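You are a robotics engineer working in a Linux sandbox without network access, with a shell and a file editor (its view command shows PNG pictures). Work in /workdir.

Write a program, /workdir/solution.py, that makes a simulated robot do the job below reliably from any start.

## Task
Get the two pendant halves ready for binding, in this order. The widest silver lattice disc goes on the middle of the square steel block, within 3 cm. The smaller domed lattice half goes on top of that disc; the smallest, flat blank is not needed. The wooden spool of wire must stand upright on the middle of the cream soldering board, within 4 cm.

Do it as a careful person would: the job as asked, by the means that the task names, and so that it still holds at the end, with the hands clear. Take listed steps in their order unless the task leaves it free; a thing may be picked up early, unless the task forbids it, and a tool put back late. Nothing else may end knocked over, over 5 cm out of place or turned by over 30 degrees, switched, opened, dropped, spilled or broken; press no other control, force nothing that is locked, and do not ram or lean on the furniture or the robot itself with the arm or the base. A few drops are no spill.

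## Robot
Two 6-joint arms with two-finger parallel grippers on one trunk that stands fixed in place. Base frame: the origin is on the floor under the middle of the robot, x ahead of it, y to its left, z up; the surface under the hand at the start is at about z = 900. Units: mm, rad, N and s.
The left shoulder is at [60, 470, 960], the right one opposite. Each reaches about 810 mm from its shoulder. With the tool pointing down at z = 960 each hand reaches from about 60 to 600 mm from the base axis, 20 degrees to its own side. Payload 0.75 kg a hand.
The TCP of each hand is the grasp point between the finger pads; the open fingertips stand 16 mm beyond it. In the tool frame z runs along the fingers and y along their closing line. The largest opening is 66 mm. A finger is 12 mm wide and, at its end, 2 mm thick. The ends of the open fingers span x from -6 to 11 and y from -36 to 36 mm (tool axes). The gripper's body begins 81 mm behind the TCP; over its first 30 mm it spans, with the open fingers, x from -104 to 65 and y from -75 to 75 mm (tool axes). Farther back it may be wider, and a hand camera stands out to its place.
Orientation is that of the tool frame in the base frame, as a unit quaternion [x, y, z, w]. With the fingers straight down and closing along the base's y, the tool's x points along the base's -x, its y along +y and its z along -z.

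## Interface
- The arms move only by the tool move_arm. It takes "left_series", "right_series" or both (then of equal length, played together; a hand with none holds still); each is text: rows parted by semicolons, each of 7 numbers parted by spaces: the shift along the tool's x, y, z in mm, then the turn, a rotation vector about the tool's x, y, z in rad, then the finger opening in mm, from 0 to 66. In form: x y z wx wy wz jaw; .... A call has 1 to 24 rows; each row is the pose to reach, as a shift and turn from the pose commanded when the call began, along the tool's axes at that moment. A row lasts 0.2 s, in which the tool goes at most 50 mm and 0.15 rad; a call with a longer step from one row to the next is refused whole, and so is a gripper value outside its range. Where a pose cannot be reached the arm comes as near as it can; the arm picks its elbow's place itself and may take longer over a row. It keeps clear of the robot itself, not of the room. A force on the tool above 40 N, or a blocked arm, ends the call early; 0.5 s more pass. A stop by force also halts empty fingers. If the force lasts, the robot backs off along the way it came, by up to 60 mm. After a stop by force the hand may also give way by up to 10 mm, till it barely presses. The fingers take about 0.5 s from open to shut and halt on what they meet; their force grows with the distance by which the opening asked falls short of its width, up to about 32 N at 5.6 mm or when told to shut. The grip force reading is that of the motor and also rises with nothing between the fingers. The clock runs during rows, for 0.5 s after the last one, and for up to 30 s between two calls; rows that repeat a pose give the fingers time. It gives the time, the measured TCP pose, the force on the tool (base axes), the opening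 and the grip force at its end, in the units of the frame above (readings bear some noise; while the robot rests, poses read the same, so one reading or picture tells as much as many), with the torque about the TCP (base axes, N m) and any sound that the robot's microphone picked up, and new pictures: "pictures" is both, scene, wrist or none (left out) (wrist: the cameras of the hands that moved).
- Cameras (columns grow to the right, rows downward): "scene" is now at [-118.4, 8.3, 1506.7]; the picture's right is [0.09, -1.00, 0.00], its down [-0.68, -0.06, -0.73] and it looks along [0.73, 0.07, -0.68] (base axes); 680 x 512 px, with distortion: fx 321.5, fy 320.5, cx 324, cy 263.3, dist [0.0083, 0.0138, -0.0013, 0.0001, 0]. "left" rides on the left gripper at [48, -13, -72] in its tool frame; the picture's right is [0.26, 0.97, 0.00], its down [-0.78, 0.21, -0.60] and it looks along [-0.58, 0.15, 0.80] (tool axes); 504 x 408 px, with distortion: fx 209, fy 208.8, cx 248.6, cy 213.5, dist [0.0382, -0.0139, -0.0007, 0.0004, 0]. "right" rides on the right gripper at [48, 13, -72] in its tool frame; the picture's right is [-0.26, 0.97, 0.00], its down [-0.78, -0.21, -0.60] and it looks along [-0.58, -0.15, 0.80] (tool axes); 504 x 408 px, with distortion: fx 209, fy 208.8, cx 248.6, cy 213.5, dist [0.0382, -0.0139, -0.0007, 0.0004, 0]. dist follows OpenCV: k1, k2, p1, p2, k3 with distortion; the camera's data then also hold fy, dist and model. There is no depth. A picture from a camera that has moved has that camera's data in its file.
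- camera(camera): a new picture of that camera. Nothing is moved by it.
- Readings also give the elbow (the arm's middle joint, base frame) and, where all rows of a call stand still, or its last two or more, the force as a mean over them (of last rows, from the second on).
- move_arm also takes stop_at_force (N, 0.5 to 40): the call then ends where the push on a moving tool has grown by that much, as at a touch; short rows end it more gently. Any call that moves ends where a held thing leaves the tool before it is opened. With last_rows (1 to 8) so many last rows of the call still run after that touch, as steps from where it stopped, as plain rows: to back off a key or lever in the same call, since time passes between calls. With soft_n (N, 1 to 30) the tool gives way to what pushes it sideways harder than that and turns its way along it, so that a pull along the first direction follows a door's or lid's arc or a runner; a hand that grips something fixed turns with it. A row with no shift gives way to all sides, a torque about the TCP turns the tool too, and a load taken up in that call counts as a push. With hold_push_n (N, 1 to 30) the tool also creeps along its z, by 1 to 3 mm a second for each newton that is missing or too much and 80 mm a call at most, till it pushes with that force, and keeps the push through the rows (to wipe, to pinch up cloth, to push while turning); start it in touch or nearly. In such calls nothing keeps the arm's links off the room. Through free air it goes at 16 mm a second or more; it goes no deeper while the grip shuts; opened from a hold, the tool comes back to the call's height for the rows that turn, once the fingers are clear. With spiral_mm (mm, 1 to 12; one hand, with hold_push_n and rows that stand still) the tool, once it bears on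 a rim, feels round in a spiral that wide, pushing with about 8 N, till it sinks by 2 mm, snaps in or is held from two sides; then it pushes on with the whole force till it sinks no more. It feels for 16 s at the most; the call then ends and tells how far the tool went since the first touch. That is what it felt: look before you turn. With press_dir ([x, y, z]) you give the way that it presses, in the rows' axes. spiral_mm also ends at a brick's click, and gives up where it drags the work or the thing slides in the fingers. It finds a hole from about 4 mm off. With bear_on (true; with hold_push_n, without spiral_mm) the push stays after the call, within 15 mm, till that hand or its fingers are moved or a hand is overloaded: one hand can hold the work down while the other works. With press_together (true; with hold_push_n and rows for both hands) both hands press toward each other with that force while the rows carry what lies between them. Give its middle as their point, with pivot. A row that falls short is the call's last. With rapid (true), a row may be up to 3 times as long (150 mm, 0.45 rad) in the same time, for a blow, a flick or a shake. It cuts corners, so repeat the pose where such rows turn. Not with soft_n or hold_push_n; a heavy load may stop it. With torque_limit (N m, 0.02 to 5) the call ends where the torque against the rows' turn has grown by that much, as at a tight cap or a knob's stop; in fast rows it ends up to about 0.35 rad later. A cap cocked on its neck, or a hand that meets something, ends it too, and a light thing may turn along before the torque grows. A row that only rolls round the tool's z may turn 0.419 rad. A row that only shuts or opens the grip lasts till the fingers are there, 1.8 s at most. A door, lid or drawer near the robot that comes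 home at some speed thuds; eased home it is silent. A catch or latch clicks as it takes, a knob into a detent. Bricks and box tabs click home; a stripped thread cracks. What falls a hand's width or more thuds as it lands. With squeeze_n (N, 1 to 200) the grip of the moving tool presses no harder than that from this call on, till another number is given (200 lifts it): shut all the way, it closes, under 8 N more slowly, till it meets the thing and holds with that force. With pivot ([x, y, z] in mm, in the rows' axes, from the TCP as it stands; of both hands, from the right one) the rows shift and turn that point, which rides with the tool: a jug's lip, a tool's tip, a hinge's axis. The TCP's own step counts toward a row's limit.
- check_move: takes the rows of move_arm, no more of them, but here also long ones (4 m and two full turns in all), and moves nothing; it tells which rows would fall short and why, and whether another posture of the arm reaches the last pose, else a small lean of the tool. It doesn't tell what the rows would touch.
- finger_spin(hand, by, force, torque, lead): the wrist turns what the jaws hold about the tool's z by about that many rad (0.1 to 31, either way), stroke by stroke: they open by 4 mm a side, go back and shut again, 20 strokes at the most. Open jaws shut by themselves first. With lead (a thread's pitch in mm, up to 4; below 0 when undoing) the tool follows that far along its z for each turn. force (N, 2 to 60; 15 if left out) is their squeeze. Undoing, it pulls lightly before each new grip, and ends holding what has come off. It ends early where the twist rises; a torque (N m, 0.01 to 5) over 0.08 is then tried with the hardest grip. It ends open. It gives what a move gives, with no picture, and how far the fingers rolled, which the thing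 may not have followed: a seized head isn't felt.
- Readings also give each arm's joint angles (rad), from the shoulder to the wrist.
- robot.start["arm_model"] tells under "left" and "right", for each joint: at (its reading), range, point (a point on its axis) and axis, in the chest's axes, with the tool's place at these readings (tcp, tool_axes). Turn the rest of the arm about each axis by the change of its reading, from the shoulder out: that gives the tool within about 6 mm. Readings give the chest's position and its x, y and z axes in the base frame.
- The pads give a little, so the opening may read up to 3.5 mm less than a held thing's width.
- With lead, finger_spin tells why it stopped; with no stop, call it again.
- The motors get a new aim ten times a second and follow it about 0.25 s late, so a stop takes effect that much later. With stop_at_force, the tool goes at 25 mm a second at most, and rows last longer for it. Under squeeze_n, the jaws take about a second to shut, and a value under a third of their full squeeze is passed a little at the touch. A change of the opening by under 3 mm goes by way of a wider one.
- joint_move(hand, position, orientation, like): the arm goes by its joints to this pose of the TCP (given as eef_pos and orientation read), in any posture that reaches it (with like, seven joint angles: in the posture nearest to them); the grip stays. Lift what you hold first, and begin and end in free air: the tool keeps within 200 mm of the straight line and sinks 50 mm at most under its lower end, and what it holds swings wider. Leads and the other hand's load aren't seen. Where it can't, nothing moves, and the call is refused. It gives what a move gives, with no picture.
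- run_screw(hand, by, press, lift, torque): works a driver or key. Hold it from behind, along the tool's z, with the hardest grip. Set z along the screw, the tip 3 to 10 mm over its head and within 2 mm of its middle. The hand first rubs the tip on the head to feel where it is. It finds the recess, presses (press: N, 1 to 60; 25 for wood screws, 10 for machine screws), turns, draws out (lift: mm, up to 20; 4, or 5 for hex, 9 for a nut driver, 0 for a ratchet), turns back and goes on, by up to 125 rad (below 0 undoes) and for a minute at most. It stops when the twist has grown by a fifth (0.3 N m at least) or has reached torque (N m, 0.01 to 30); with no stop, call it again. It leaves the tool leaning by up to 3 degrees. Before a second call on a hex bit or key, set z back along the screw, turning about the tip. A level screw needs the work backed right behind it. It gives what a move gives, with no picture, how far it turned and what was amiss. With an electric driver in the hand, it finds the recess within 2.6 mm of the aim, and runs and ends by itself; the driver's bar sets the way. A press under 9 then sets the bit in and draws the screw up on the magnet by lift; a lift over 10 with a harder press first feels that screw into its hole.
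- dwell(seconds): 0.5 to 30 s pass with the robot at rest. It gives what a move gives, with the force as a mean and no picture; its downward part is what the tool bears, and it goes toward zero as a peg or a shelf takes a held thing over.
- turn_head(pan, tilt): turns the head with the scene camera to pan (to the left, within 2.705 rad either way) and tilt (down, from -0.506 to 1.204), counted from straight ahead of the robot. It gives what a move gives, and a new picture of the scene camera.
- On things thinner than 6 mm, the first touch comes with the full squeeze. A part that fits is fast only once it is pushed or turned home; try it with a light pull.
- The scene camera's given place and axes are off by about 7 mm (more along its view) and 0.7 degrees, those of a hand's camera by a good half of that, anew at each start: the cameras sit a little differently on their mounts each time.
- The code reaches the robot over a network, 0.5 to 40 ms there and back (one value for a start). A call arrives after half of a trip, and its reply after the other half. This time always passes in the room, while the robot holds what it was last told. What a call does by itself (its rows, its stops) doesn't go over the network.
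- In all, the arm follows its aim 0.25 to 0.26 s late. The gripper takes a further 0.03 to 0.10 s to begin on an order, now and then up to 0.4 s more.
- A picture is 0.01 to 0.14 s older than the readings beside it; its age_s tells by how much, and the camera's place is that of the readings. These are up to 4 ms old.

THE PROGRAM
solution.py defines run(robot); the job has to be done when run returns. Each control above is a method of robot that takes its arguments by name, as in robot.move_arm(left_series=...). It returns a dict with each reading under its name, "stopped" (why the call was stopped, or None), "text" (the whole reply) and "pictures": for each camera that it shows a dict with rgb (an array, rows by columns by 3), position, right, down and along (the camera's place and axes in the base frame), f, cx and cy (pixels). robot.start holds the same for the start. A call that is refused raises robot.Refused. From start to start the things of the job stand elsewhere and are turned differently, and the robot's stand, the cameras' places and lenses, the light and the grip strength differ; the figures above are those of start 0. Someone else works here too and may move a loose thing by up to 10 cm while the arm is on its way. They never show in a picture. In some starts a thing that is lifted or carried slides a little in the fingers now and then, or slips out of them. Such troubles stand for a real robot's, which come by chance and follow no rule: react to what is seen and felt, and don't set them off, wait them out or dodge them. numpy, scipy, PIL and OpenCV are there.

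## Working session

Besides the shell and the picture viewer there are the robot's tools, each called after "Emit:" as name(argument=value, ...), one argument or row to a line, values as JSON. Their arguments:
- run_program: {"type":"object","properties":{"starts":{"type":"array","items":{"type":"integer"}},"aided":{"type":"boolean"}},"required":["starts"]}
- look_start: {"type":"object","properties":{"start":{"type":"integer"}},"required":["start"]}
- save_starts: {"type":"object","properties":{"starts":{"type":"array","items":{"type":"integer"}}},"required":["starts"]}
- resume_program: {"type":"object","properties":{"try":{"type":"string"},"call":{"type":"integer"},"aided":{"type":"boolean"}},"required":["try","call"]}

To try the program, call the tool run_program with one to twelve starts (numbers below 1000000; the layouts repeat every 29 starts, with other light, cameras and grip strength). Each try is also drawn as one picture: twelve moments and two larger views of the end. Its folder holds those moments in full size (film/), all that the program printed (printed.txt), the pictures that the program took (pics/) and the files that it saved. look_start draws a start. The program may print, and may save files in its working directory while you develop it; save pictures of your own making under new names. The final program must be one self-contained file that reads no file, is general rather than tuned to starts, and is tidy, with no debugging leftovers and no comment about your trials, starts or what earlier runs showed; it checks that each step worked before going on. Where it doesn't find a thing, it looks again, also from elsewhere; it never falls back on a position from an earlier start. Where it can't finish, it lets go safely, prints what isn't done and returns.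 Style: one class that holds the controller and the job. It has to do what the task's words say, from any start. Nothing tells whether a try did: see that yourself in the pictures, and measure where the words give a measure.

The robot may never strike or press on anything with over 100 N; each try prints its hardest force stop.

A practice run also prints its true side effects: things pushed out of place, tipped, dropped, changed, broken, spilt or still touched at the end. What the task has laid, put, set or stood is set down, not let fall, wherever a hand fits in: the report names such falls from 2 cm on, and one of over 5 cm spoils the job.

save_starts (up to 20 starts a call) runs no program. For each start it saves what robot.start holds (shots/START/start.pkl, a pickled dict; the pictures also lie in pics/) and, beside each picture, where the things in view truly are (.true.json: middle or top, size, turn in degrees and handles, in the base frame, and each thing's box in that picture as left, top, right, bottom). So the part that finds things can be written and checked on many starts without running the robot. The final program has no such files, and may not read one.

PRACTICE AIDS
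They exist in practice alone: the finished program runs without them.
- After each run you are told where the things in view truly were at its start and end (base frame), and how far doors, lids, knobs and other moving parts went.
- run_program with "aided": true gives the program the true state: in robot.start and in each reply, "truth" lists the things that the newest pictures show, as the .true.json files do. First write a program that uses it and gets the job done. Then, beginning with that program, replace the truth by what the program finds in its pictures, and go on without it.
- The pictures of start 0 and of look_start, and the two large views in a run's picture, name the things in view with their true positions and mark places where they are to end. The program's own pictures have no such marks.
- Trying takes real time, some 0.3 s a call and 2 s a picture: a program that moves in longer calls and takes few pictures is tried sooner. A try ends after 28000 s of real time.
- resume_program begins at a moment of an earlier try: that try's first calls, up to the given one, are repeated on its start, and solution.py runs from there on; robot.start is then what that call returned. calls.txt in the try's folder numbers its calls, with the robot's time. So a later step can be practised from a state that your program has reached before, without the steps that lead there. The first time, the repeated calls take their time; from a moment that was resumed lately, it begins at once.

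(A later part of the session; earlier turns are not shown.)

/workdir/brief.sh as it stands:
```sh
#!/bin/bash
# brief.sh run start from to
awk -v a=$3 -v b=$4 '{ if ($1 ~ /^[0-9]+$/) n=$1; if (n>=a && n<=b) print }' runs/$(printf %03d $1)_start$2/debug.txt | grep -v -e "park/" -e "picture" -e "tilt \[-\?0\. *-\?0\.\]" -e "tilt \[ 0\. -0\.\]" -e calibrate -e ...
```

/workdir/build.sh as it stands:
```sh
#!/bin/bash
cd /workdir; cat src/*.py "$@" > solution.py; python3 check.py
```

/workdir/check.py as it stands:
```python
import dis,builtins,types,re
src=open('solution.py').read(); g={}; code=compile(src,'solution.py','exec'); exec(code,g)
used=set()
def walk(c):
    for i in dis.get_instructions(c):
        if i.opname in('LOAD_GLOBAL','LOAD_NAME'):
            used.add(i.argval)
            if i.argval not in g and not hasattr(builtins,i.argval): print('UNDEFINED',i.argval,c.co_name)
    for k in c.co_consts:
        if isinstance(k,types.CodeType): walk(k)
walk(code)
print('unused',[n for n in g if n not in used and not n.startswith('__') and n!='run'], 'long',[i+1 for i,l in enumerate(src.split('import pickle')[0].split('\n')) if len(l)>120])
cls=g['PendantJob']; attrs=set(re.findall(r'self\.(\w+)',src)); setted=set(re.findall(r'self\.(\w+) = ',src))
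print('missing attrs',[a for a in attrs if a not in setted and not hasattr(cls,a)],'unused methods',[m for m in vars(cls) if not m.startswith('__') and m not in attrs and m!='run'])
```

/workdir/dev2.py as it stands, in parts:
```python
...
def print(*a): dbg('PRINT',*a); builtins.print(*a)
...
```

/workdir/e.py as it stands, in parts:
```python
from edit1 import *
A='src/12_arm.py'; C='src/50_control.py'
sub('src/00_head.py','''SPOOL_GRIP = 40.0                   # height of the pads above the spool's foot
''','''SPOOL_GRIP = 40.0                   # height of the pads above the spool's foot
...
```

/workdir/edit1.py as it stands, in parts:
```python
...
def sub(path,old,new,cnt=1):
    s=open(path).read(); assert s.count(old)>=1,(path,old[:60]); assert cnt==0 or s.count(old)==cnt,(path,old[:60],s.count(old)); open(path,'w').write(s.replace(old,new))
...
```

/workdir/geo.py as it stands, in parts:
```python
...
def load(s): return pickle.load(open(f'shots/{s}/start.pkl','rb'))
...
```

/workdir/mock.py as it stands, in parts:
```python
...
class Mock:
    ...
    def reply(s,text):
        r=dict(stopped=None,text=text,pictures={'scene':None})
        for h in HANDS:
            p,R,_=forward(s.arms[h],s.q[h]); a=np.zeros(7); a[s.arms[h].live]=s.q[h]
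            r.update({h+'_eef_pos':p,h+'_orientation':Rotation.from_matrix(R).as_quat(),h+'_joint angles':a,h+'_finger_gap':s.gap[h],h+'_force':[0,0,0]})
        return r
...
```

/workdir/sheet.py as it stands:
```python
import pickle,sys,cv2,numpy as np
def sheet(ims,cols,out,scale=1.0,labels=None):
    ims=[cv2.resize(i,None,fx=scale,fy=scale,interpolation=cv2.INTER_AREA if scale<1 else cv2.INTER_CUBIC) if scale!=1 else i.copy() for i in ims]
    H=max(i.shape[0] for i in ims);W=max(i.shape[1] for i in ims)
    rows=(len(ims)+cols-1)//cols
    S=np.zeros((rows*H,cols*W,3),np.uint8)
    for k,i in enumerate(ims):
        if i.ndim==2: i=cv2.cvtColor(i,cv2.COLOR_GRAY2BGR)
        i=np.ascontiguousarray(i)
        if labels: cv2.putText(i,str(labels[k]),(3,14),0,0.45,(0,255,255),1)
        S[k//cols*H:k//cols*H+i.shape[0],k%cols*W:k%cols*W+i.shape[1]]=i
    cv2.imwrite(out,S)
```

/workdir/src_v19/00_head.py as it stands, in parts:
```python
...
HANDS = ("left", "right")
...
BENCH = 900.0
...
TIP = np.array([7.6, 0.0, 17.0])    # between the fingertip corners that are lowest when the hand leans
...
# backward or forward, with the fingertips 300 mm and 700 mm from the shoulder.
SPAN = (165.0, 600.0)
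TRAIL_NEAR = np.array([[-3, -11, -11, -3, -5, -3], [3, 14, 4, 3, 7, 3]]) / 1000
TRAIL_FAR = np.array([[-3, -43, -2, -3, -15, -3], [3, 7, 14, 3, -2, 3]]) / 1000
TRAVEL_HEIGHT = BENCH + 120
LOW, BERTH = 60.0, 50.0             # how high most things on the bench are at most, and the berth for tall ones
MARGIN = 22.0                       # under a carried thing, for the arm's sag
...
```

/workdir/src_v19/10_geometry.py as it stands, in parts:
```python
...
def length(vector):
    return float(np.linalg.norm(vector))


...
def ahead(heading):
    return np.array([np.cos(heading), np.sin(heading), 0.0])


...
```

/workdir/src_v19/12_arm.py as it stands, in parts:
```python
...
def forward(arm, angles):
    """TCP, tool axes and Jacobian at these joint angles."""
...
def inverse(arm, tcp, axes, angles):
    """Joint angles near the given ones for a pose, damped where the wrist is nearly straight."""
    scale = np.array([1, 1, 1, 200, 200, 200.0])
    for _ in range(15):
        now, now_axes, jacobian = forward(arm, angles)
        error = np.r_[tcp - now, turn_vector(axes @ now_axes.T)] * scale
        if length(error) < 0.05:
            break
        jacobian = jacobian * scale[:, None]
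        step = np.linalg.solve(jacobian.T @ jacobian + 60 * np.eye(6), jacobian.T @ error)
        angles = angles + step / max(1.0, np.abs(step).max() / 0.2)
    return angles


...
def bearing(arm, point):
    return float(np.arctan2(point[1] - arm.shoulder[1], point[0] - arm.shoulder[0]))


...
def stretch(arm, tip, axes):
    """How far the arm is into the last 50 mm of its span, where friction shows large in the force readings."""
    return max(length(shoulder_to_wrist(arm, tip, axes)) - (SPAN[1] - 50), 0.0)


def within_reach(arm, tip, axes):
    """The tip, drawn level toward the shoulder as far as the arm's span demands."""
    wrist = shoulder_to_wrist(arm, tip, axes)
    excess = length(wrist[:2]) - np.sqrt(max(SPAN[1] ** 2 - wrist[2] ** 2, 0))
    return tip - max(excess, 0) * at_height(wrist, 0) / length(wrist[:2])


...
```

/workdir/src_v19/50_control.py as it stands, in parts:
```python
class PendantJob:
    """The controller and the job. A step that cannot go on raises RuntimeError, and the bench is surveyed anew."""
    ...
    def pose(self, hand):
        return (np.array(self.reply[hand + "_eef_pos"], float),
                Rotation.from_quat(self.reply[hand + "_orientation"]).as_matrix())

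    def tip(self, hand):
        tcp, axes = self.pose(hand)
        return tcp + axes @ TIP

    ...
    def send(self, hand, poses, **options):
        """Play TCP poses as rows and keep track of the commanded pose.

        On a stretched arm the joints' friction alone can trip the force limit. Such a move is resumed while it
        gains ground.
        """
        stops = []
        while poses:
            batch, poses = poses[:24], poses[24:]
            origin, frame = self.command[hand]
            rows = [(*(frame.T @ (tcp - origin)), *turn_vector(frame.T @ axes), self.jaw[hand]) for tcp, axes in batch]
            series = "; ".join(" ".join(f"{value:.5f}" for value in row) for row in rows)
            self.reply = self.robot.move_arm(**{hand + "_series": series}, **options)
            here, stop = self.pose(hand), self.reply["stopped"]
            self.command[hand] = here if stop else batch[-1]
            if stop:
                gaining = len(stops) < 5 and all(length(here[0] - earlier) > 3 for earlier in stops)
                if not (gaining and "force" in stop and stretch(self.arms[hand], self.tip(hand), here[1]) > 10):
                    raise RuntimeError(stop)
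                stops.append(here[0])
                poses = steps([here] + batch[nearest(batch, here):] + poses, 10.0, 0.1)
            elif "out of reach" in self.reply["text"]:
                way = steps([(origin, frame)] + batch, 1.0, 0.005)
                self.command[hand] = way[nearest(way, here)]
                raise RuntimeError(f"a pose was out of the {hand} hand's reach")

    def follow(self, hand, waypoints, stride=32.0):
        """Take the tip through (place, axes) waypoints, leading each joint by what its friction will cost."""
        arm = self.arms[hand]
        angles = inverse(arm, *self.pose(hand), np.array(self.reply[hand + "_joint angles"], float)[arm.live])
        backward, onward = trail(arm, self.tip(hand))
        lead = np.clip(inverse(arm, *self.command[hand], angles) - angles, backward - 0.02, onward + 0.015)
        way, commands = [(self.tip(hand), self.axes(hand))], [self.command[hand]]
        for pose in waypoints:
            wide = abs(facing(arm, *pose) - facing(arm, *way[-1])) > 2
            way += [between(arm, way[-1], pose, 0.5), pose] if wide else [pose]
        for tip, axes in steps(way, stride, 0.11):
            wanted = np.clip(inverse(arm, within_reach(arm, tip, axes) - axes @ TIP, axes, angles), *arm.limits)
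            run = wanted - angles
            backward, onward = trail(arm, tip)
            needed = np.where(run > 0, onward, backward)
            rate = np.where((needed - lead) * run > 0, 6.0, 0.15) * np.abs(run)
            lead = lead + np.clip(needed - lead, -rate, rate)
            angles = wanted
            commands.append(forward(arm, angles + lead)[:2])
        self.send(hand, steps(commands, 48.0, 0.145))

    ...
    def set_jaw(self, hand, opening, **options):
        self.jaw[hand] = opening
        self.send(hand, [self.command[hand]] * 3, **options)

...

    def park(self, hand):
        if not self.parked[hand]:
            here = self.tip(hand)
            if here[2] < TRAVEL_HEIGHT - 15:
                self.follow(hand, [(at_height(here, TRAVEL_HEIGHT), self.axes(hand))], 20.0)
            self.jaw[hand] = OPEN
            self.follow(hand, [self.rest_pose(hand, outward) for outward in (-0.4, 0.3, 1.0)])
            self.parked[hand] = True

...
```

View /workdir/runs/029_start165/film.png

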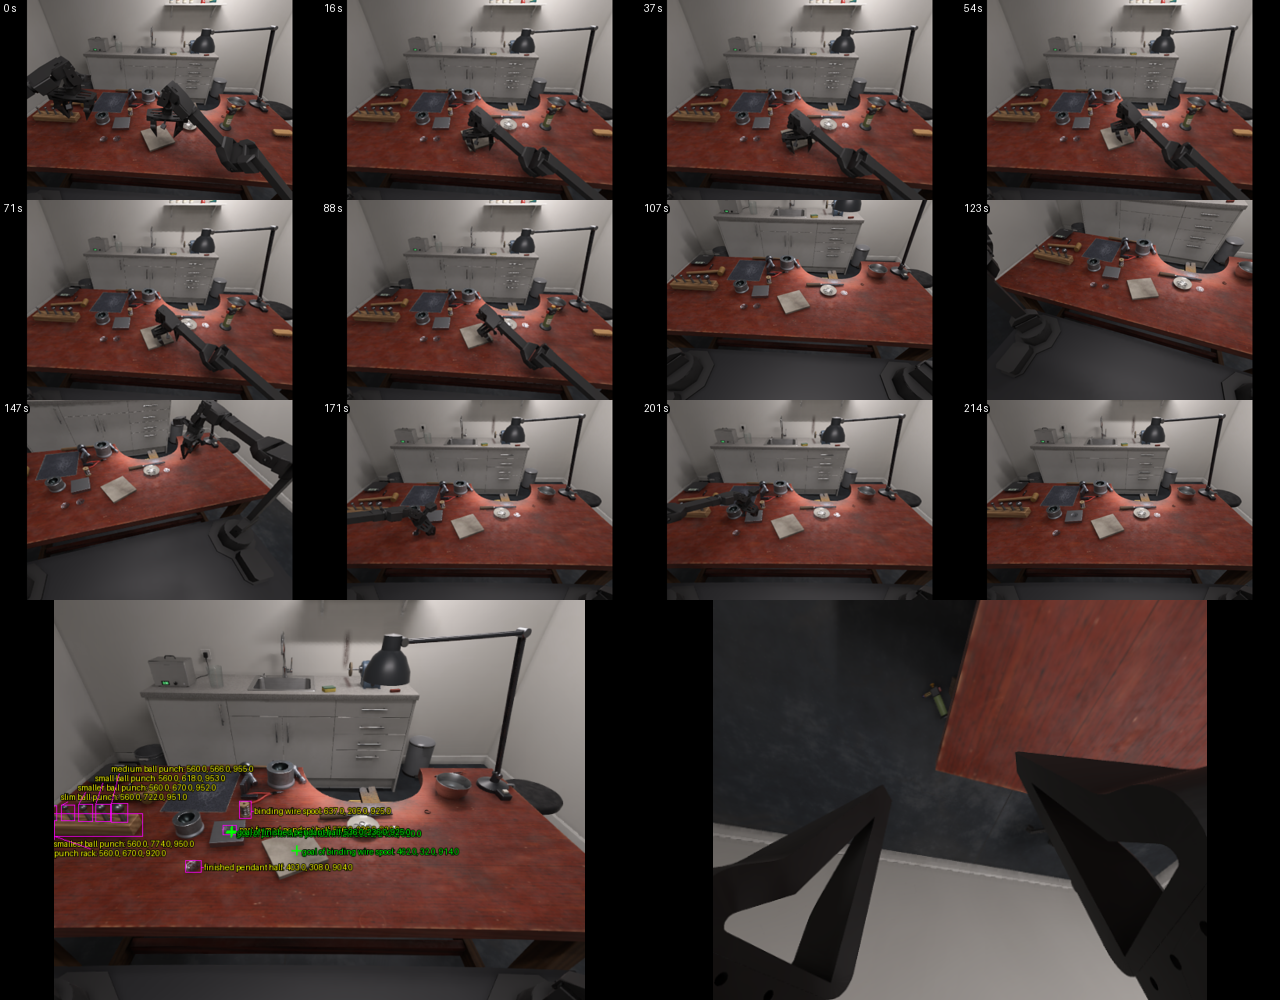

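```bash
cd /workdir && cat lib.py | head -20; cat > t50.py <<'EOF'
import pickle, numpy as np, sys, glob
np.set_printoptions(precision=2,suppress=True,linewidth=200)
src=''.join(open(f).read() for f in sorted(glob.glob('src/*.py'))); G={}; exec(src,G)
L=pickle.load(open('runs/029_start165/log.pkl','rb'))
class R: start={k:v for k,v in L[0][2].items() if k!='pictures'}
j=G['PendantJob'](R); j.reply=L[1][2]
inv=G['inverse']
def spy(arm,tcp,axes,a):
    r=inv(arm,tcp,axes,a); print('ik',tcp,r,'miss',G['length'](G['forward'](arm,r)[0]-tcp)); return r
G['inverse']=spy
def send(h,poses,**o):
    for p in poses[:40:2]: print(p[0])
j.send=send
j.park('right')
# all start postures
import os
seen={}
for f in sorted(glob.glob('runs/*/log.pkl'))+sorted(glob.glob('shots/*/start.pkl')):
    pass
EOF
python3 t50.py | cut -c1-120 | head -60; ls shots | wc -l
```

```text
import glob
exec(''.join(open(f).read() for f in sorted(glob.glob('/workdir/src/*.py'))))
import pickle, time, sys
from sheet import sheet
np.set_printoptions(precision=1,suppress=True,linewidth=200)
ik [ 288.9  -27.1 1104.6] [1.09 0.82 0.1  0.   2.22 1.09] miss 0.022588314768807956
ik [ 289.3  -26.3 1099.2] [1.09 0.8  0.15 0.   2.2  1.09] miss 0.03610758475708632
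ik [ 293.05  -56.81 1108.  ] [ 1.06  0.99 -0.3   0.    2.45  1.02] miss 0.0205214329761463
ik [ 297.19  -86.52 1111.4 ] [ 1.02  1.05 -0.49  0.    2.58  0.94] miss 0.008019009318034264
ik [ 301.32 -116.24 1114.8 ] [ 0.97  1.09 -0.63  0.    2.68  0.86] miss 0.004503810051940484
ik [ 305.44 -145.95 1118.2 ] [ 0.92  1.11 -0.74  0.    2.76  0.78] miss 0.0008009949704448723
ik [ 309.55 -175.67 1121.6 ] [ 0.87  1.13 -0.83  0.    2.84  0.69] miss 0.0061020142574930315
ik [ 313.65 -205.38 1125.  ] [ 0.81  1.13 -0.9   0.01  2.91  0.59] miss 0.00041193875635423666
ik [ 317.75 -235.1  1128.4 ] [ 0.74  1.14 -0.96  0.01  2.97  0.49] miss 0.0018770502291879593
ik [ 321.83 -264.83 1131.8 ] [ 0.66  1.13 -1.01  0.01  3.02  0.38] miss 0.01636461214695359
ik [ 325.9  -294.55 1135.2 ] [ 0.58  1.12 -1.05  0.01  3.07  0.26] miss 0.0005299485682421074
ik [ 329.96 -324.28 1138.6 ] [ 0.49  1.12 -1.08  0.    3.1   0.13] miss 0.0006005036062508536
ik [ 334.01 -354.01 1142.  ] [ 0.4   1.1  -1.1  -0.03  3.13 -0.03] miss 0.0014046102241353242
ik [ 335.69 -383.1  1142.  ] [ 0.3   1.1  -1.12 -0.02  3.16 -0.02] miss 0.0014858362969518328
ik [ 337.3  -412.21 1142.  ] [ 0.2   1.1  -1.14 -0.01  3.18 -0.  ] miss 0.000714141278530339
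ik [ 338.83 -441.34 1142.  ] [ 0.1   1.1  -1.15 -0.    3.19 -0.  ] miss 0.002870927242042027
ik [ 340.29 -470.47 1142.  ] [-0.    1.1  -1.15 -0.    3.19 -0.01] miss 0.0028210202149628774
ik [ 341.67 -499.61 1142.  ] [-0.11  1.1  -1.14 -0.    3.18 -0.01] miss 0.00055250135499144
ik [ 342.98 -528.73 1142.  ] [-0.21  1.1  -1.12 -0.01  3.16 -0.02] miss 0.00048584867319837003
ik [ 344.21 -557.85 1142.  ] [-0.3   1.1  -1.1  -0.02  3.13 -0.02] miss 0.001024413466762294
ik [ 326.75 -581.18 1142.  ] [-0.4   1.1  -1.12 -0.02  3.16 -0.01] miss 0.001122198545772799
ik [ 309.23 -604.48 1142.  ] [-0.5   1.1  -1.14 -0.    3.18 -0.  ] miss 0.0006150592571631597
ik [ 291.64 -627.75 1142.  ] [-0.6   1.1  -1.15 -0.    3.19 -0.  ] miss 0.00284286292140452
ik [ 273.98 -650.97 1142.  ] [-0.7   1.1  -1.15 -0.    3.19 -0.01] miss 0.002806437899572394
ik [ 256.27 -674.14 1142.  ] [-0.81  1.1  -1.14 -0.    3.18 -0.01] miss 0.0005346321891883422
ik [ 238.51 -697.26 1142.  ] [-0.91  1.1  -1.12 -0.01  3.16 -0.02] miss 0.0004763118774582446
ik [ 220.69 -720.32 1142.  ] [-1.    1.1  -1.1  -0.02  3.13 -0.02] miss 0.0010144620053019983
[ 306.22  -16.01 1057.76]
[342.94 -14.55 981.63]
[384.63 -42.92 947.31]
[431.4  -83.47 935.68]
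[ 482.44 -139.34  948.72]
[ 520.47 -195.66  956.58]
[ 544.89 -242.01  961.6 ]
[ 564.96 -290.33  964.35]
[ 579.4  -338.02  964.46]
[ 589.78 -389.95  964.67]
[ 595.18 -445.02  964.76]
[ 594.9  -500.51  963.99]
[ 588.89 -555.55  962.2 ]
[ 577.58 -608.61  960.97]
[ 562.12 -657.29  960.97]
[ 542.35 -703.41  962.2 ]
[ 516.74 -750.02  963.66]
[ 485.38 -795.66  964.11]
[ 449.35 -837.99  963.34]
[ 409.29 -876.23  961.55]
40
```

```bash
cd /workdir && cat > t51.py <<'EOF'
import pickle, glob, re, os, numpy as np
np.set_printoptions(precision=2,suppress=True,linewidth=200)
S=pickle.load(open('starts.pkl','rb')) if os.path.exists('starts.pkl') else {}
for f in glob.glob('shots/*/start.pkl'):
    n=int(f.split('/')[1])
    if n not in S: S[n]={k:v for k,v in pickle.load(open(f,'rb')).items() if k!='pictures'}
for f in sorted(glob.glob('runs/*/log.pkl')):
    n=int(re.search(r'start(\d+)',f)[1])
    if n in S: continue
    s=pickle.load(open(f,'rb'))[0][2]
    if s['time']==0: S[n]={k:v for k,v in s.items() if k!='pictures'}
pickle.dump(S,open('starts.pkl','wb'))
rows=sorted((s[h+'_joint angles'][3],n,n%29,h,s[h+'_joint angles'][5],s[h+'_eef_pos']) for n,s in S.items() for h in('left','right'))
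print(len(S))
for r in rows[:16]: print(r)
A=np.array([s[h+'_eef_pos'] for s in S.values() for h in('left',)]);print(A.min(0),A.max(0))
A=np.array([s[h+'_eef_pos'] for s in S.values() for h in('right',)]);print(A.min(0),A.max(0))
A=np.array([s[h+'_joint angles'] for s in S.values() for h in('left','right',)]);print(A.min(0),A.max(0))
EOF
python3 t51.py; grep -n -B3 "passed its limit" runs/014_start110/debug.txt | cut -c1-140 | head; cat mock.py
```

```text
112
(0.162, 165, 20, 'right', 2.196, [289.3, -26.3, 1099.2])
(0.293, 169, 24, 'right', 2.129, [288.6, -26.9, 1099.4])
(0.394, 101, 14, 'right', 2.082, [288.6, -30.6, 1100.0])
(0.403, 11, 11, 'right', 2.079, [288.9, -31.0, 1099.6])
(0.422, 32, 3, 'right', 2.07, [288.4, -32.0, 1100.1])
(0.424, 148, 3, 'right', 2.07, [288.4, -32.0, 1100.2])
(0.438, 24, 24, 'right', 2.063, [288.3, -32.5, 1099.6])
(0.45, 116, 0, 'right', 2.058, [288.5, -32.8, 1100.1])
(0.457, 37, 8, 'right', 2.054, [288.7, -33.7, 1099.4])
(0.457, 140, 24, 'right', 2.053, [288.4, -33.5, 1100.0])
(0.464, 14, 14, 'right', 2.051, [288.2, -33.7, 1100.3])
(0.485, 130, 14, 'right', 2.042, [287.9, -35.1, 1100.5])
(0.515, 132, 16, 'right', 2.028, [288.6, -36.9, 1100.5])
(0.52, 114, 27, 'right', 2.025, [287.9, -36.9, 1100.3])
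(0.531, 3, 3, 'right', 2.021, [287.7, -37.8, 1100.1])
(0.564, 156, 11, 'right', 2.007, [287.4, -39.9, 1099.6])
[ 251.2   52.6 1085.8] [ 379.5  739.  1197.2]
[ 259.3 -470.6 1099.2] [ 361.   -26.3 1158.6]
[-0.83 -0.38  0.    0.16 -0.    1.7  -0.83] [1.09 0.8  0.   1.74 0.   2.2  1.09]
113-  81 surround_spool/reach/follow r [635.4 -31.7 917.1] F [-29.5, -21.4, -4.4] 65.9
114-  82 surround_spool/reach/follow r [636.2 -32.  920.3] F [-16.9, -12.4, -4.6] 65.9
115-  83 surround_spool/reach/follow r [636.8 -32.6 927.3] F [-28.5, -20.2, -5.7] 65.9
116:PRINT Trouble: stopped in row 3 (right hand): the force on the tool passed its limit at 40 N (the readings are from after the stop); the
--
133-  95 surround_spool/reach/follow r [636.1 -31.2 918.6] F [19.3, 12.2, 0.0] 65.9
134-  96 grasp/set_jaw r [636.3 -30.9 918.4] F [-15.6, -10.6, -3.4] 36.2
135-  97 grasp/set_jaw r [635.3 -31.5 923.1] F [-15.2, -10.7, -3.3] 31.6
136:PRINT Trouble: stopped in row 5 (right hand): the force on the tool passed its limit at 40 N (the readings are from after the stop); the
"""kinematic mock of the lying-spool recovery"""
import lib, copy, collections
from show import *
class Mock:
    Refused=ValueError
    def __init__(s,start,rep):
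        s.start={k:v for k,v in start.items() if k!='pictures'}; s.arms={h:make_arm(start,h) for h in HANDS}
        s.q={h:np.array(rep[h+'_joint angles'])[s.arms[h].live] for h in HANDS}; s.gap=dict.fromkeys(HANDS,66.); s.notes=[]; s.start.update(s.reply(''))
    def reply(s,text):
        r=dict(stopped=None,text=text,pictures={'scene':None})
        for h in HANDS:
            p,R,_=forward(s.arms[h],s.q[h]); a=np.zeros(7); a[s.arms[h].live]=s.q[h]
            r.update({h+'_eef_pos':p,h+'_orientation':Rotation.from_matrix(R).as_quat(),h+'_joint angles':a,h+'_finger_gap':s.gap[h],h+'_force':[0,0,0]})
        return r
    def turn_head(s,**k): return s.reply('')
    def move_arm(s,squeeze_n=0,**k):
        (key,ser),=k.items(); h=key.split('_')[0]; arm=s.arms[h]; o,F=s.job.command[h]; text=''
        for row in ser.split(';'):
            v=np.array(row.split(),float); q=inverse(arm,o+F@v[:3],F@turn(v[3:6]),s.q[h])
            c=np.clip(q,arm.limits[0]-.05,arm.limits[1]+.05)
            if abs(c-q).max()>0.01: text='out of reach'; s.notes.append(f'limit{abs(c-q).argmax()}')
            if abs(q-s.q[h]).max()>0.6: s.notes.append('jump:'+'/'.join(f.function for f in __import__('inspect').stack(0)[3:5]))
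            if abs(q[5])>2.99: s.notes.append('rollend')
            s.q[h]=c
        s.gap[h]=max(v[6],getattr(s,'w',31.)); return s.reply(text)
lib.TRAIL_NEAR[:]=0; lib.TRAIL_FAR[:]=0
def trial(r,rng,verbose=False):
    L=loadlog(r); V=list(pics(L,'survey')); v=V[-1]; S0=read_scene0(v,None); sp=tpos(V[0].truth or [],'spool') if V[0].truth else None
    first=read_scene0(V[0],None).spools[0].foot; board=S0.slabs['board']; true_sp=[t for t in S0.spools if t.clear][:1]
    others=other_things0(S0,true_sp[0]); out=[]
    for k in range(N):
        for _ in range(200):
            p=first+rng.uniform(0,1)*(board.centre-first)+np.r_[rng.normal(0,40,2),0]; ins=inset(board,p); p[2]=914 if ins>0 else 900
            if abs(ins)>22 and inset(S0.slabs['block'],p)<-22 and side_gaps(p[None],others).min()>22 and p[0]>270: break
        W=SimpleNamespace(foot=p,axis=ahead(rng.uniform(0,6.28)),lying=True)
        M=Mock(L[0][2],L[v.i][2]); j=M.job=PendantJob(M); j.done=[]; msgs=[]; grips=[]
        lib.STEPS.pop('disc',None); lib.STEPS.pop('dome',None)
        def rs(view,last):
            S=copy.copy(S0); S.spools=[spool_candidate(W.foot.copy(),W.lying,W.axis,-2)]; return S
        def fs(view,guess,half,lying=False):
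            ax=W.axis*np.sign(W.axis@(view-W.foot))
            return SimpleNamespace(centre=W.foot.copy(),real=True,seen=.9,axis=ax,lying=W.lying,hole=ax@W.axis>0,tilt=np.zeros(2))
        lib.read_scene=rs; lib.make_view=lambda p:None; lib.other_things=lambda *a:others; lib.find_spool=fs
        lib.find_slab=lambda *a:SimpleNamespace(centre=board.centre,seen=1,tilt=np.zeros(2)); lib.print=lambda *a:msgs.append(a[0])
        j.hand_view=lambda h:j.pose(h)[0]+j.axes(h)@EYE
        def sink(h,goal,*a): j.reach(h,goal,j.axes(h),within=1); return True
        j.sink=sink; gr=j.grasp; rl=j.release
        def grasp(g,foot):
            M.w=g.width; gr(g,foot); W.loc=j.axes(g.hand).T@W.axis; grips.append(f'{g.hand[0]}{g.lean:.2f}'+'T'*bool(g.tumble)+'E'*(g.width>45))
        def release():
            g=j.held; R=j.axes(g.hand); ax=R@W.loc; W.foot=j.tip(g.hand)+R@g.foot; W.lying=abs(ax[2])<.7
            W.foot=W.foot+np.r_[rng.normal(0,8,2),0]; W.foot[2]=round(W.foot[2]/2)*2
            W.axis=turn(UP*rng.normal(0,.07))@at_height(ax,0)/length(ax[:2]) if W.lying else UP
            if not W.lying and ax[2]<.9: msgs.append('Trouble: bad stand')
            rl()
        j.grasp=grasp; j.release=release; lib.ROUNDS=6; d=(p.round(),round(np.arctan2(W.axis[1],W.axis[0]),2)); j.run()
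        lib.make_view=make_view; lib.find_slab=find_slab
        tr=collections.Counter(m[9:60] for m in msgs if m.startswith('Trouble'))
        ok=msgs[-1].startswith('The job'); out.append((ok,len(grips),'E' in ''.join(grips)))
        if not ok or tr or M.notes or verbose: print(r,d,ok,grips,dict(tr),dict(collections.Counter(M.notes)),'free',len(free_places(np.vstack([others]+[s.posts for s in S0.slabs.values()]))),flush=True)
    return out
read_scene0=read_scene; other_things0=other_things
if __name__=='__main__':
    N=int(sys.argv[2]); res=[]
    for r in expand(sys.argv[1]):
        if r=='20:146': continue
        res+=trial(r,np.random.default_rng(int(r.split(':')[1])))
    print(collections.Counter(res))
```

```bash
cd /workdir && python3 - <<'EOF'
from edit1 import *
sub('src/00_head.py','''SPAN = (165.0, 600.0)
''','''SPAN = (165.0, 600.0)
''')
sub('src/00_head.py','''TRAVEL_HEIGHT = BENCH + 120
''','''ELBOW, BENT = 2, 0.35               # the elbow among the moving joints, and a reading safely past straight
TRAVEL_HEIGHT = BENCH + 120
''')
sub('src/12_arm.py','''    """Joint angles near the given ones for a pose, damped where the wrist is nearly straight."""
    scale = np.array([1, 1, 1, 200, 200, 200.0])
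    for _ in range(15):
''','''    """Joint angles near the given ones for a pose, with the elbow up, and damped where the wrist is straight."""
    scale = np.array([1, 1, 1, 200, 200, 200.0])
    for _ in range(15):
''')
sub('src/12_arm.py','''        angles = angles + step / max(1.0, np.abs(step).max() / 0.2)
''','''        angles = angles + step / max(1.0, np.abs(step).max() / 0.2)
        angles[ELBOW] = max(angles[ELBOW], BENT)
''')
sub('src/50_control.py','''Such a move is resumed while it
        gains ground.
        """
        stops = []
''','''Such a move is resumed once,
        and again for as long as the arm gets less stretched by it.
        """
        stretched = np.inf
''')
sub('src/50_control.py','''                gaining = len(stops) < 5 and all(length(here[0] - earlier) > 3 for earlier in stops)
                if not (gaining and "force" in stop and stretch(self.arms[hand], self.tip(hand), here[1]) > 10):
                    raise RuntimeError(stop)
                stops.append(here[0])
''','''                before, stretched = stretched, stretch(self.arms[hand], self.tip(hand), here[1])
                if not ("force" in stop and 10 < stretched < before - 0.5):
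                    raise RuntimeError(stop)
''')
EOF
cat > hook_x.py <<'EOF'
def run(robot):
    j=PendantJob(robot); hand='right'; arm=j.arms[hand]
    def show(tag): print(tag,j.reply['time'],j.reply['right_eef_pos'],j.reply['right_joint angles'],j.reply['right_force'],j.reply.get('stopped'))
    show('start')
    j.park('left'); show('left parked')
    angles=np.array(j.reply[hand+'_joint angles'],float)
    tcp,axes=j.pose(hand); tcp=tcp-100*ahead(bearing(arm,tcp))
    d=axes.T@(tcp-j.command[hand][0])
    print(robot.check_move(right_series=f'{d[0]/4} {d[1]/4} {d[2]/4} 0 0 0 66; {d[0]} {d[1]} {d[2]} 0 0 0 66')['text'][:500])
    angles[arm.live]=inverse(arm,tcp,axes,angles[arm.live]); print('aim',tcp.round(1),angles.round(2))
    j.reply=robot.joint_move(hand=hand,position=tcp.tolist(),orientation=j.reply[hand+'_orientation'],like=angles.tolist()); show('jm'); print(j.reply['text'][-250:])
    j.command[hand]=(tcp,axes)
    j.set_jaw(hand,66); show('still')
    j.park(hand); show('parked'); print(j.command[hand][0])
EOF
bash build.sh hook_x.py | tail -2
```

```text
unused [] long [1425, 1431, 1433]
missing attrs [] unused methods []
```

Emit:
run_program(
  starts=[165,169],
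  aided=true,
)

```text
start 165: the program ran to its end; ended at 13 s after 5 calls; force stops 0; side effects: none; picture: runs/030_start165/film.png
truly, at the start (base frame, mm): part-formed pendant half middle [416.0, 237.0, 902.0], turned 22.0 degrees; steel bench block top [535.0, 240.0, 920.0], turned 90.0 degrees; finished pendant half middle [403.0, 308.0, 904.0], turned 49.0 degrees; binding wire spool middle [637.0, 205.0, 925.0], turned 12.0 degrees; soldering board top [441.0, 12.0, 914.0], turned -156.0 degrees; soldering board middle [441.0, 12.0, 907.0], turned -154.0 degrees; silver ring middle [543.0, -162.0, 906.0], turned -90.0 degrees; silver ring middle [535.0, -186.0, 906.0], turned -90.0 degrees; parts dish middle [555.0, -179.0, 909.0], turned -90.0 degrees; silver ring middle [567.0, -162.0, 906.0], turned -90.0 degrees; steel bench block middle [535.0, 240.0, 910.0], turned 96.0 degrees; medium doming die middle [560.0, 370.0, 926.0], turned -90.0 degrees; silver ring middle [555.0, -200.0, 906.0], turned -90.0 degrees; silver ring middle [575.0, -186.0, 906.0], turned -90.0 degrees; hand file middle [630.0, -174.0, 911.0], turned -86.0 degrees; medium ball punch middle [560.0, 566.0, 955.0], turned -90.0 degrees
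truly, at the end (base frame, mm): part-formed pendant half middle [416.0, 237.0, 902.0], turned 22.0 degrees; steel bench block top [535.0, 240.0, 920.0], turned 90.0 degrees; finished pendant half middle [403.0, 308.0, 904.0], turned 49.0 degrees; binding wire spool middle [637.0, 205.0, 925.0], turned 12.0 degrees; soldering board top [441.0, 12.0, 914.0], turned -156.0 degrees; nail brush middle [512.0, -700.0, 917.0], turned -90.0 degrees; slim ball punch middle [560.0, 722.0, 951.0], turned -90.0 degrees; smaller ball punch middle [560.0, 670.0, 952.0], turned -90.0 degrees; smallest ball punch middle [560.0, 774.0, 950.0], turned -90.0 degrees; small ball punch middle [560.0, 618.0, 953.0], turned -90.0 degrees; punch rack middle [560.0, 670.0, 920.0], turned -90.0 degrees; medium ball punch middle [560.0, 566.0, 955.0], turned -90.0 degrees
start 0.0 [289.3, -26.3, 1099.2] [1.094, 0.798, 0.0, 0.162, 0.002, 2.196, 1.093] [-1.0, -2.1, -2.9] None
left parked 4.4 [288.9, -27.1, 1104.6] [1.094, 0.803, 0.0, 0.127, 0.0, 2.208, 1.093] [3.3, 6.1, 7.6] None
every row is in reach
aim [ 243.  -115.9 1104.6] [1.09 0.15 0.   1.23 0.   1.76 1.09]
jm 6.3 [245.9, -112.1, 1090.1] [1.093, 0.185, 0.0, 1.234, -0.002, 1.756, 1.091] [10.3, 18.5, 9.8] None
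rip_force: 0.0
right_joint angles: [1.093, 0.185, 0.0, 1.234, -0.002, 1.756, 1.091]
right_elbow: [111.9, -369.0, 1243.9]
chest position: [-0.1, 0.1, 960.1]
chest axes: [[1.0, 0.0, 0.0], [0.0, 1.0, 0.0], [0.0, 0.0, 1.0]]
head pan, tilt: [0.061, 0.595]
still 7.4 [245.6, -112.3, 1089.9] [1.093, 0.183, 0.0, 1.236, 0.0, 1.756, 1.091] [8.5, 15.9, 5.8] None
parked 12.6 [221.2, -720.1, 1136.4] [-1.0, -0.162, 0.0, 1.496, 0.003, 1.831, -0.005] [-6.9, 11.2, -9.5] None
[ 221.8857992  -722.77035538 1141.01249514]

start 169: the program ran to its end; ended at 12 s after 5 calls; force stops 0; side effects: none; picture: runs/030_start169/film.png
truly, at the start (base frame, mm): part-formed pendant half middle [411.0, 320.0, 902.0], turned 68.0 degrees; steel bench block top [566.0, 192.0, 920.0], turned 122.0 degrees; finished pendant half middle [302.0, 168.0, 904.0], turned 26.0 degrees; binding wire spool middle [497.0, 1.0, 925.0], turned 162.0 degrees; soldering board top [319.0, 25.0, 914.0], turned 25.0 degrees; soldering board middle [319.0, 25.0, 907.0], turned 27.0 degrees; silver ring middle [485.0, -213.0, 906.0], turned -90.0 degrees; medium doming die middle [560.0, 370.0, 926.0], turned -90.0 degrees; silver ring middle [477.0, -237.0, 906.0], turned -90.0 degrees; silver ring middle [509.0, -213.0, 906.0], turned -90.0 degrees; parts dish middle [497.0, -230.0, 909.0], turned -90.0 degrees; silver ring middle [497.0, -251.0, 906.0], turned -90.0 degrees; silver ring middle [517.0, -236.0, 906.0], turned -90.0 degrees; hand file middle [572.0, -225.0, 911.0], turned -86.0 degrees; steel bench block middle [566.0, 192.0, 910.0], turned 128.0 degrees; medium ball punch middle [560.0, 566.0, 955.0], turned -90.0 degrees
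truly, at the end (base frame, mm): part-formed pendant half middle [411.0, 320.0, 902.0], turned 68.0 degrees; steel bench block top [566.0, 192.0, 920.0], turned 122.0 degrees; finished pendant half middle [302.0, 168.0, 904.0], turned 26.0 degrees; binding wire spool middle [497.0, 1.0, 925.0], turned 162.0 degrees; soldering board top [319.0, 25.0, 914.0], turned 25.0 degrees; nail brush middle [512.0, -700.0, 917.0], turned -90.0 degrees; slim ball punch middle [560.0, 722.0, 951.0], turned -90.0 degrees; smaller ball punch middle [560.0, 670.0, 952.0], turned -90.0 degrees; smallest ball punch middle [560.0, 774.0, 950.0], turned -90.0 degrees; small ball punch middle [560.0, 618.0, 953.0], turned -90.0 degrees; spark button middle [493.0, -434.0, 1025.0], slid to -0.0 (shut 0.0, open 5.0); punch rack middle [560.0, 670.0, 920.0], turned -90.0 degrees; medium ball punch middle [560.0, 566.0, 955.0], turned -90.0 degrees; butane torch middle [508.0, -476.0, 972.0], turned -70.0 degrees
truly, parts that move: spark button slides from 0 (shut) to 5 (open) mm: -0 at the start, -0 to -0 on the way, -0 at the end
start 0.0 [288.6, -26.9, 1099.4] [1.094, 0.733, 0.0, 0.293, 0.002, 2.129, 1.091] [1.0, 0.1, 0.2] None
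left parked 4.4 [288.2, -26.7, 1099.8] [1.093, 0.733, 0.0, 0.291, 0.005, 2.131, 1.091] [-2.1, -4.4, -2.8] None
every row is in reach
aim [ 242.4 -115.6 1099.8] [1.09 0.16 0.   1.24 0.   1.76 1.09]
jm 6.2 [244.5, -111.1, 1085.4] [1.093, 0.195, 0.0, 1.234, 0.007, 1.763, 1.089] [10.2, 20.0, 10.2] None
rip_force: 0.0
right_joint angles: [1.093, 0.195, 0.0, 1.234, 0.007, 1.763, 1.089]
right_elbow: [113.9, -366.1, 1243.1]
chest position: [-0.1, -0.1, 960.1]
chest axes: [[1.0, 0.0, 0.0], [0.0, 1.0, 0.0], [0.0, 0.0, 1.0]]
head pan, tilt: [0.492, 0.977]
still 7.3 [244.8, -111.5, 1085.3] [1.093, 0.195, 0.0, 1.236, 0.003, 1.763, 1.089] [10.2, 18.5, 9.3] None
parked 12.5 [222.5, -721.0, 1137.5] [-0.997, -0.157, 0.0, 1.487, 0.002, 1.834, -0.002] [-6.8, 11.1, -13.1] None
[ 221.88274438 -722.96474838 1141.01248182]
```

Emit:
save_starts(
  starts=[1006,1035,1064,1093,1010,1039,1068,1097,1000,1029,1058,1087,1026,1055,1084,1113,1018,1047,1076,1105],
)

```text
shots/1006: start.pkl, pics/000_scene.true.json, pics/000_right.true.json, pics/000_left.true.json
shots/1035: start.pkl, pics/000_scene.true.json, pics/000_right.true.json, pics/000_left.true.json
shots/1064: start.pkl, pics/000_scene.true.json, pics/000_right.true.json, pics/000_left.true.json
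shots/1093: start.pkl, pics/000_scene.true.json, pics/000_right.true.json, pics/000_left.true.json
shots/1010: start.pkl, pics/000_scene.true.json, pics/000_right.true.json, pics/000_left.true.json
shots/1039: start.pkl, pics/000_scene.true.json, pics/000_right.true.json, pics/000_left.true.json
shots/1068: start.pkl, pics/000_scene.true.json, pics/000_right.true.json, pics/000_left.true.json
shots/1097: start.pkl, pics/000_scene.true.json, pics/000_right.true.json, pics/000_left.true.json
shots/1000: start.pkl, pics/000_scene.true.json, pics/000_right.true.json, pics/000_left.true.json
shots/1029: start.pkl, pics/000_scene.true.json, pics/000_right.true.json, pics/000_left.true.json
shots/1058: start.pkl, pics/000_scene.true.json, pics/000_right.true.json, pics/000_left.true.json
shots/1087: start.pkl, pics/000_scene.true.json, pics/000_right.true.json, pics/000_left.true.json
shots/1026: start.pkl, pics/000_scene.true.json, pics/000_right.true.json, pics/000_left.true.json
shots/1055: start.pkl, pics/000_scene.true.json, pics/000_right.true.json, pics/000_left.true.json
shots/1084: start.pkl, pics/000_scene.true.json, pics/000_right.true.json, pics/000_left.true.json
shots/1113: start.pkl, pics/000_scene.true.json, pics/000_right.true.json, pics/000_left.true.json
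shots/1018: start.pkl, pics/000_scene.true.json, pics/000_right.true.json, pics/000_left.true.json
shots/1047: start.pkl, pics/000_scene.true.json, pics/000_right.true.json, pics/000_left.true.json
shots/1076: start.pkl, pics/000_scene.true.json, pics/000_right.true.json, pics/000_left.true.json
shots/1105: start.pkl, pics/000_scene.true.json, pics/000_right.true.json, pics/000_left.true.json
```

```bash
cd /workdir && python3 t51.py | head -8; python3 - <<'EOF'
from edit1 import *
sub('src/50_control.py','''    def park(self, hand):
        if not self.parked[hand]:
''','''    def bend_elbow(self, hand):
        """Rows cannot tell a straight elbow which way to bend, so the hand is drawn in by the joints."""
        arm, angles = self.arms[hand], np.array(self.reply[hand + "_joint angles"], float)
        if angles[arm.live][ELBOW] < BENT:
            tcp, axes = self.pose(hand)
            tcp -= 100 * ahead(bearing(arm, tcp))
            angles[arm.live] = inverse(arm, tcp, axes, angles[arm.live])
            self.reply = self.robot.joint_move(hand=hand, position=tcp.tolist(), like=angles.tolist(),
                                               orientation=self.reply[hand + "_orientation"])
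            self.command[hand] = self.pose(hand) if self.reply["stopped"] else (tcp, axes)
            if self.reply["stopped"]:
                raise RuntimeError(self.reply["stopped"])

    def park(self, hand):
        if not self.parked[hand]:
            self.bend_elbow(hand)
''')
sub('src/50_control.py','''            wanted = np.clip(inverse(arm, within_reach(arm, tip, axes) - axes @ TIP, axes, angles), *arm.limits)
''','''            tcp = within_reach(arm, tip, axes) - axes @ TIP
            wanted = np.clip(inverse(arm, tcp, axes, angles), *arm.limits)
            if length(forward(arm, wanted)[0] - tcp) > 30:
                raise RuntimeError(f"the {hand} arm's joints do not allow the way through {tip.round()}")
''')
EOF
cat > t52.py <<'EOF'
import lib, pickle
from lib import *
S=pickle.load(open('starts.pkl','rb')); out=[]
for n,s in S.items():
    class R: start=s
    j=PendantJob(R)
    for h in HANDS:
        got=[]; j.send=lambda hand,poses,**o: got.extend(poses); j.bend_elbow=lambda h:None
        j.park(h); P=np.array([p[0] for p in got])
        out.append((P[:,2].min()-s[h+'_eef_pos'][2],P[:,2].min(),P[:,0].max(),n,h))
out=np.array([o[:4] for o in out]); print(out.min(0),out.max(0))
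EOF
python3 t52.py; sed -i 's/^lib.TRAIL_NEAR\[:\]=0/lib.changed_places=lambda *a:[]\nlib.TRAIL_NEAR[:]=0/' mock.py; timeout 550 python3 mock.py 25 6 2>&1 | tail -20 | cut -c1-260
```

```text
132
(0.155, 1047, 3, 'right', 2.199, [289.0, -25.3, 1096.4])
(0.162, 165, 20, 'right', 2.196, [289.3, -26.3, 1099.2])
(0.293, 169, 24, 'right', 2.129, [288.6, -26.9, 1099.4])
(0.312, 1006, 20, 'right', 2.121, [289.4, -28.3, 1101.1])
(0.394, 101, 14, 'right', 2.082, [288.6, -30.6, 1100.0])
(0.403, 11, 11, 'right', 2.079, [288.9, -31.0, 1099.6])
(0.422, 32, 3, 'right', 2.07, [288.4, -32.0, 1100.1])
[ -60.5 1094.9  346.4    0. ] [  17.1 1141.   366.6 1113. ]
Traceback (most recent call last):
  File "/workdir/mock.py", line 68, in <module>
    res+=trial(r,np.random.default_rng(int(r.split(':')[1])))
         ~~~~~^^^^^^^^^^^^^^^^^^^^^^^^^^^^^^^^^^^^^^^^^^^^^^^
  File "/workdir/mock.py", line 29, in trial
    L=loadlog(r); V=list(pics(L,'survey')); v=V[-1]; S0=read_scene0(v,None); sp=tpos(V[0].truth or [],'spool') if V[0].truth else None
                                                        ~~~~~~~~~~~^^^^^^^^
  File "<string>", line 824, in read_scene
  File "<string>", line 806, in spools_in_scene
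TypeError: 'NoneType' object is not iterable
```

```bash
cd /workdir && sed -i 's/read_scene0(v,None)/read_scene0(v,[])/; s/read_scene0(V\[0\],None)/read_scene0(V[0],[])/' mock.py; nproc; timeout 570 python3 mock.py 25 6 2>&1 | tail -20 | cut -c1-260
```

```text
2
Counter({(True, 3, False): 36, (True, 2, False): 30, (True, 3, True): 6})
```

```bash
cd /workdir; bash brief.sh 29 165 78 112 170 | grep -v sink; bash build.sh dev2.py | tail -2
```

```text
 79 examine_half/look_down_on l [404 327 1015] F [1, -1, 6] 66.1
 * find_rim [397. 286 910] tilt [-4 -0] seen 0.93 score 0.00
 * plan_grip disc left cost - lean 0.45 head -0.50 -0.52
 81 examine_half/look_aslant l [396 282 945] F [2, 0, 6] 66.1
 * find_rim [396 304 907] tilt [-6 2] seen 0.93 score 0.00
 * bowl_depth 7.25 0.85
PRINT Trouble: looking for the disc at [416. 326.] showed dome.
 * read_scene S[654 214 900]+-2 Y[708 -188 900]--1 Y[690 -272 900]--1 Y[636 212 900]--1 L[424 328 900]+3 L[572 -288 900]+5 L[430 248 900]+2.7
 * plan_grip None
 * plan_grip disc left cost - lean 0.45 head -0.54 -0.43
 * plan_grip None
 * plan_grip disc left cost - lean 0.45 head -0.64 -0.43
 * plan_grip disc right cost - lean 0.95 head 1.14 1.03
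 86 examine_half/look_down_on r [427 -342. 1080] F [-15, -4, -8] 66.1
 87 examine_half/look_down_on r [557 -317 1019] F [-23, -4, -10] 66.1
 * find_rim [565 -292 895] tilt [-1 -0] seen 0.92 score 0.00
 * plan_grip None
 * plan_grip None
 * plan_grip None
 * plan_grip None
 * plan_grip None
 * plan_grip None
 * plan_grip None
 * plan_grip None
 * plan_grip None
 * plan_grip None
 * plan_grip None
 * plan_grip None
 * plan_grip None
 * plan_grip None
 * plan_grip None
 * plan_grip None
 * plan_grip None
 * plan_grip None
 * plan_grip None
 * plan_grip None
 * plan_grip None
 * plan_grip None
 * plan_grip None
 * plan_grip None
 * plan_grip None
 * plan_grip None
 * plan_grip None
 * plan_grip None
 * plan_grip None
 * plan_grip None
 * plan_grip None
 * plan_grip None
 * plan_grip None
 * plan_grip None
 * plan_grip None
 * plan_grip None
 * plan_grip None
 * plan_grip None
 * plan_grip None
 * plan_grip None
 * plan_grip None
 89 examine_half/look_aslant r [565 -294 934] F [3, 0, 5] 66.1
 * find_rim [559 -283 895] tilt [-1 0] seen 0.91 score 0.00
 * bowl_depth 0.75 0.90
PRINT Trouble: looking for the disc at [572. -288.] showed blank.
 * read_scene S[648 216 900]+-2 S[584 202 900]--1 Y[710 -180 900]--1 Y[632 212 900]--1 Y[696 -272 900]--1 L[416 330 900]+3 L[566 -284 900]+5 L[426 252 900]+3.0
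 * plan_grip disc left cost - lean 0.45 head -0.54 -0.43
 95 examine_half/look_down_on l [415 255 1015] F [-12, 9, -5] 66.1
 * find_rim [406 217. 909. ] tilt [-5 0] seen 0.94 score 0.00
 * plan_grip disc left cost - lean 0.45 head -0.63 -0.50
 97 examine_half/look_aslant l [406 213 944] F [3, -1, 6] 66.1
 * find_rim [409 234 905] tilt [-6 3] seen 0.93 score 0.00
 * bowl_depth 3.75 0.89
 99 half/reach l [408. 230 914. ] F [2, -2, 7] 56.0
 100 half/reach l [408 235. 913] F [10, -6, -2] 56.0
 * find_rim [416 240 912] tilt [-6 2] seen 0.93 score 0.00
 111 grasp/set_jaw l [417 241 907] F [-1, 0, 4] 39.5
 112 carry/reach l [416 243 928] F [0, 0, -9] 39.5
unused ['NAMES'] long []
missing attrs [] unused methods []
```

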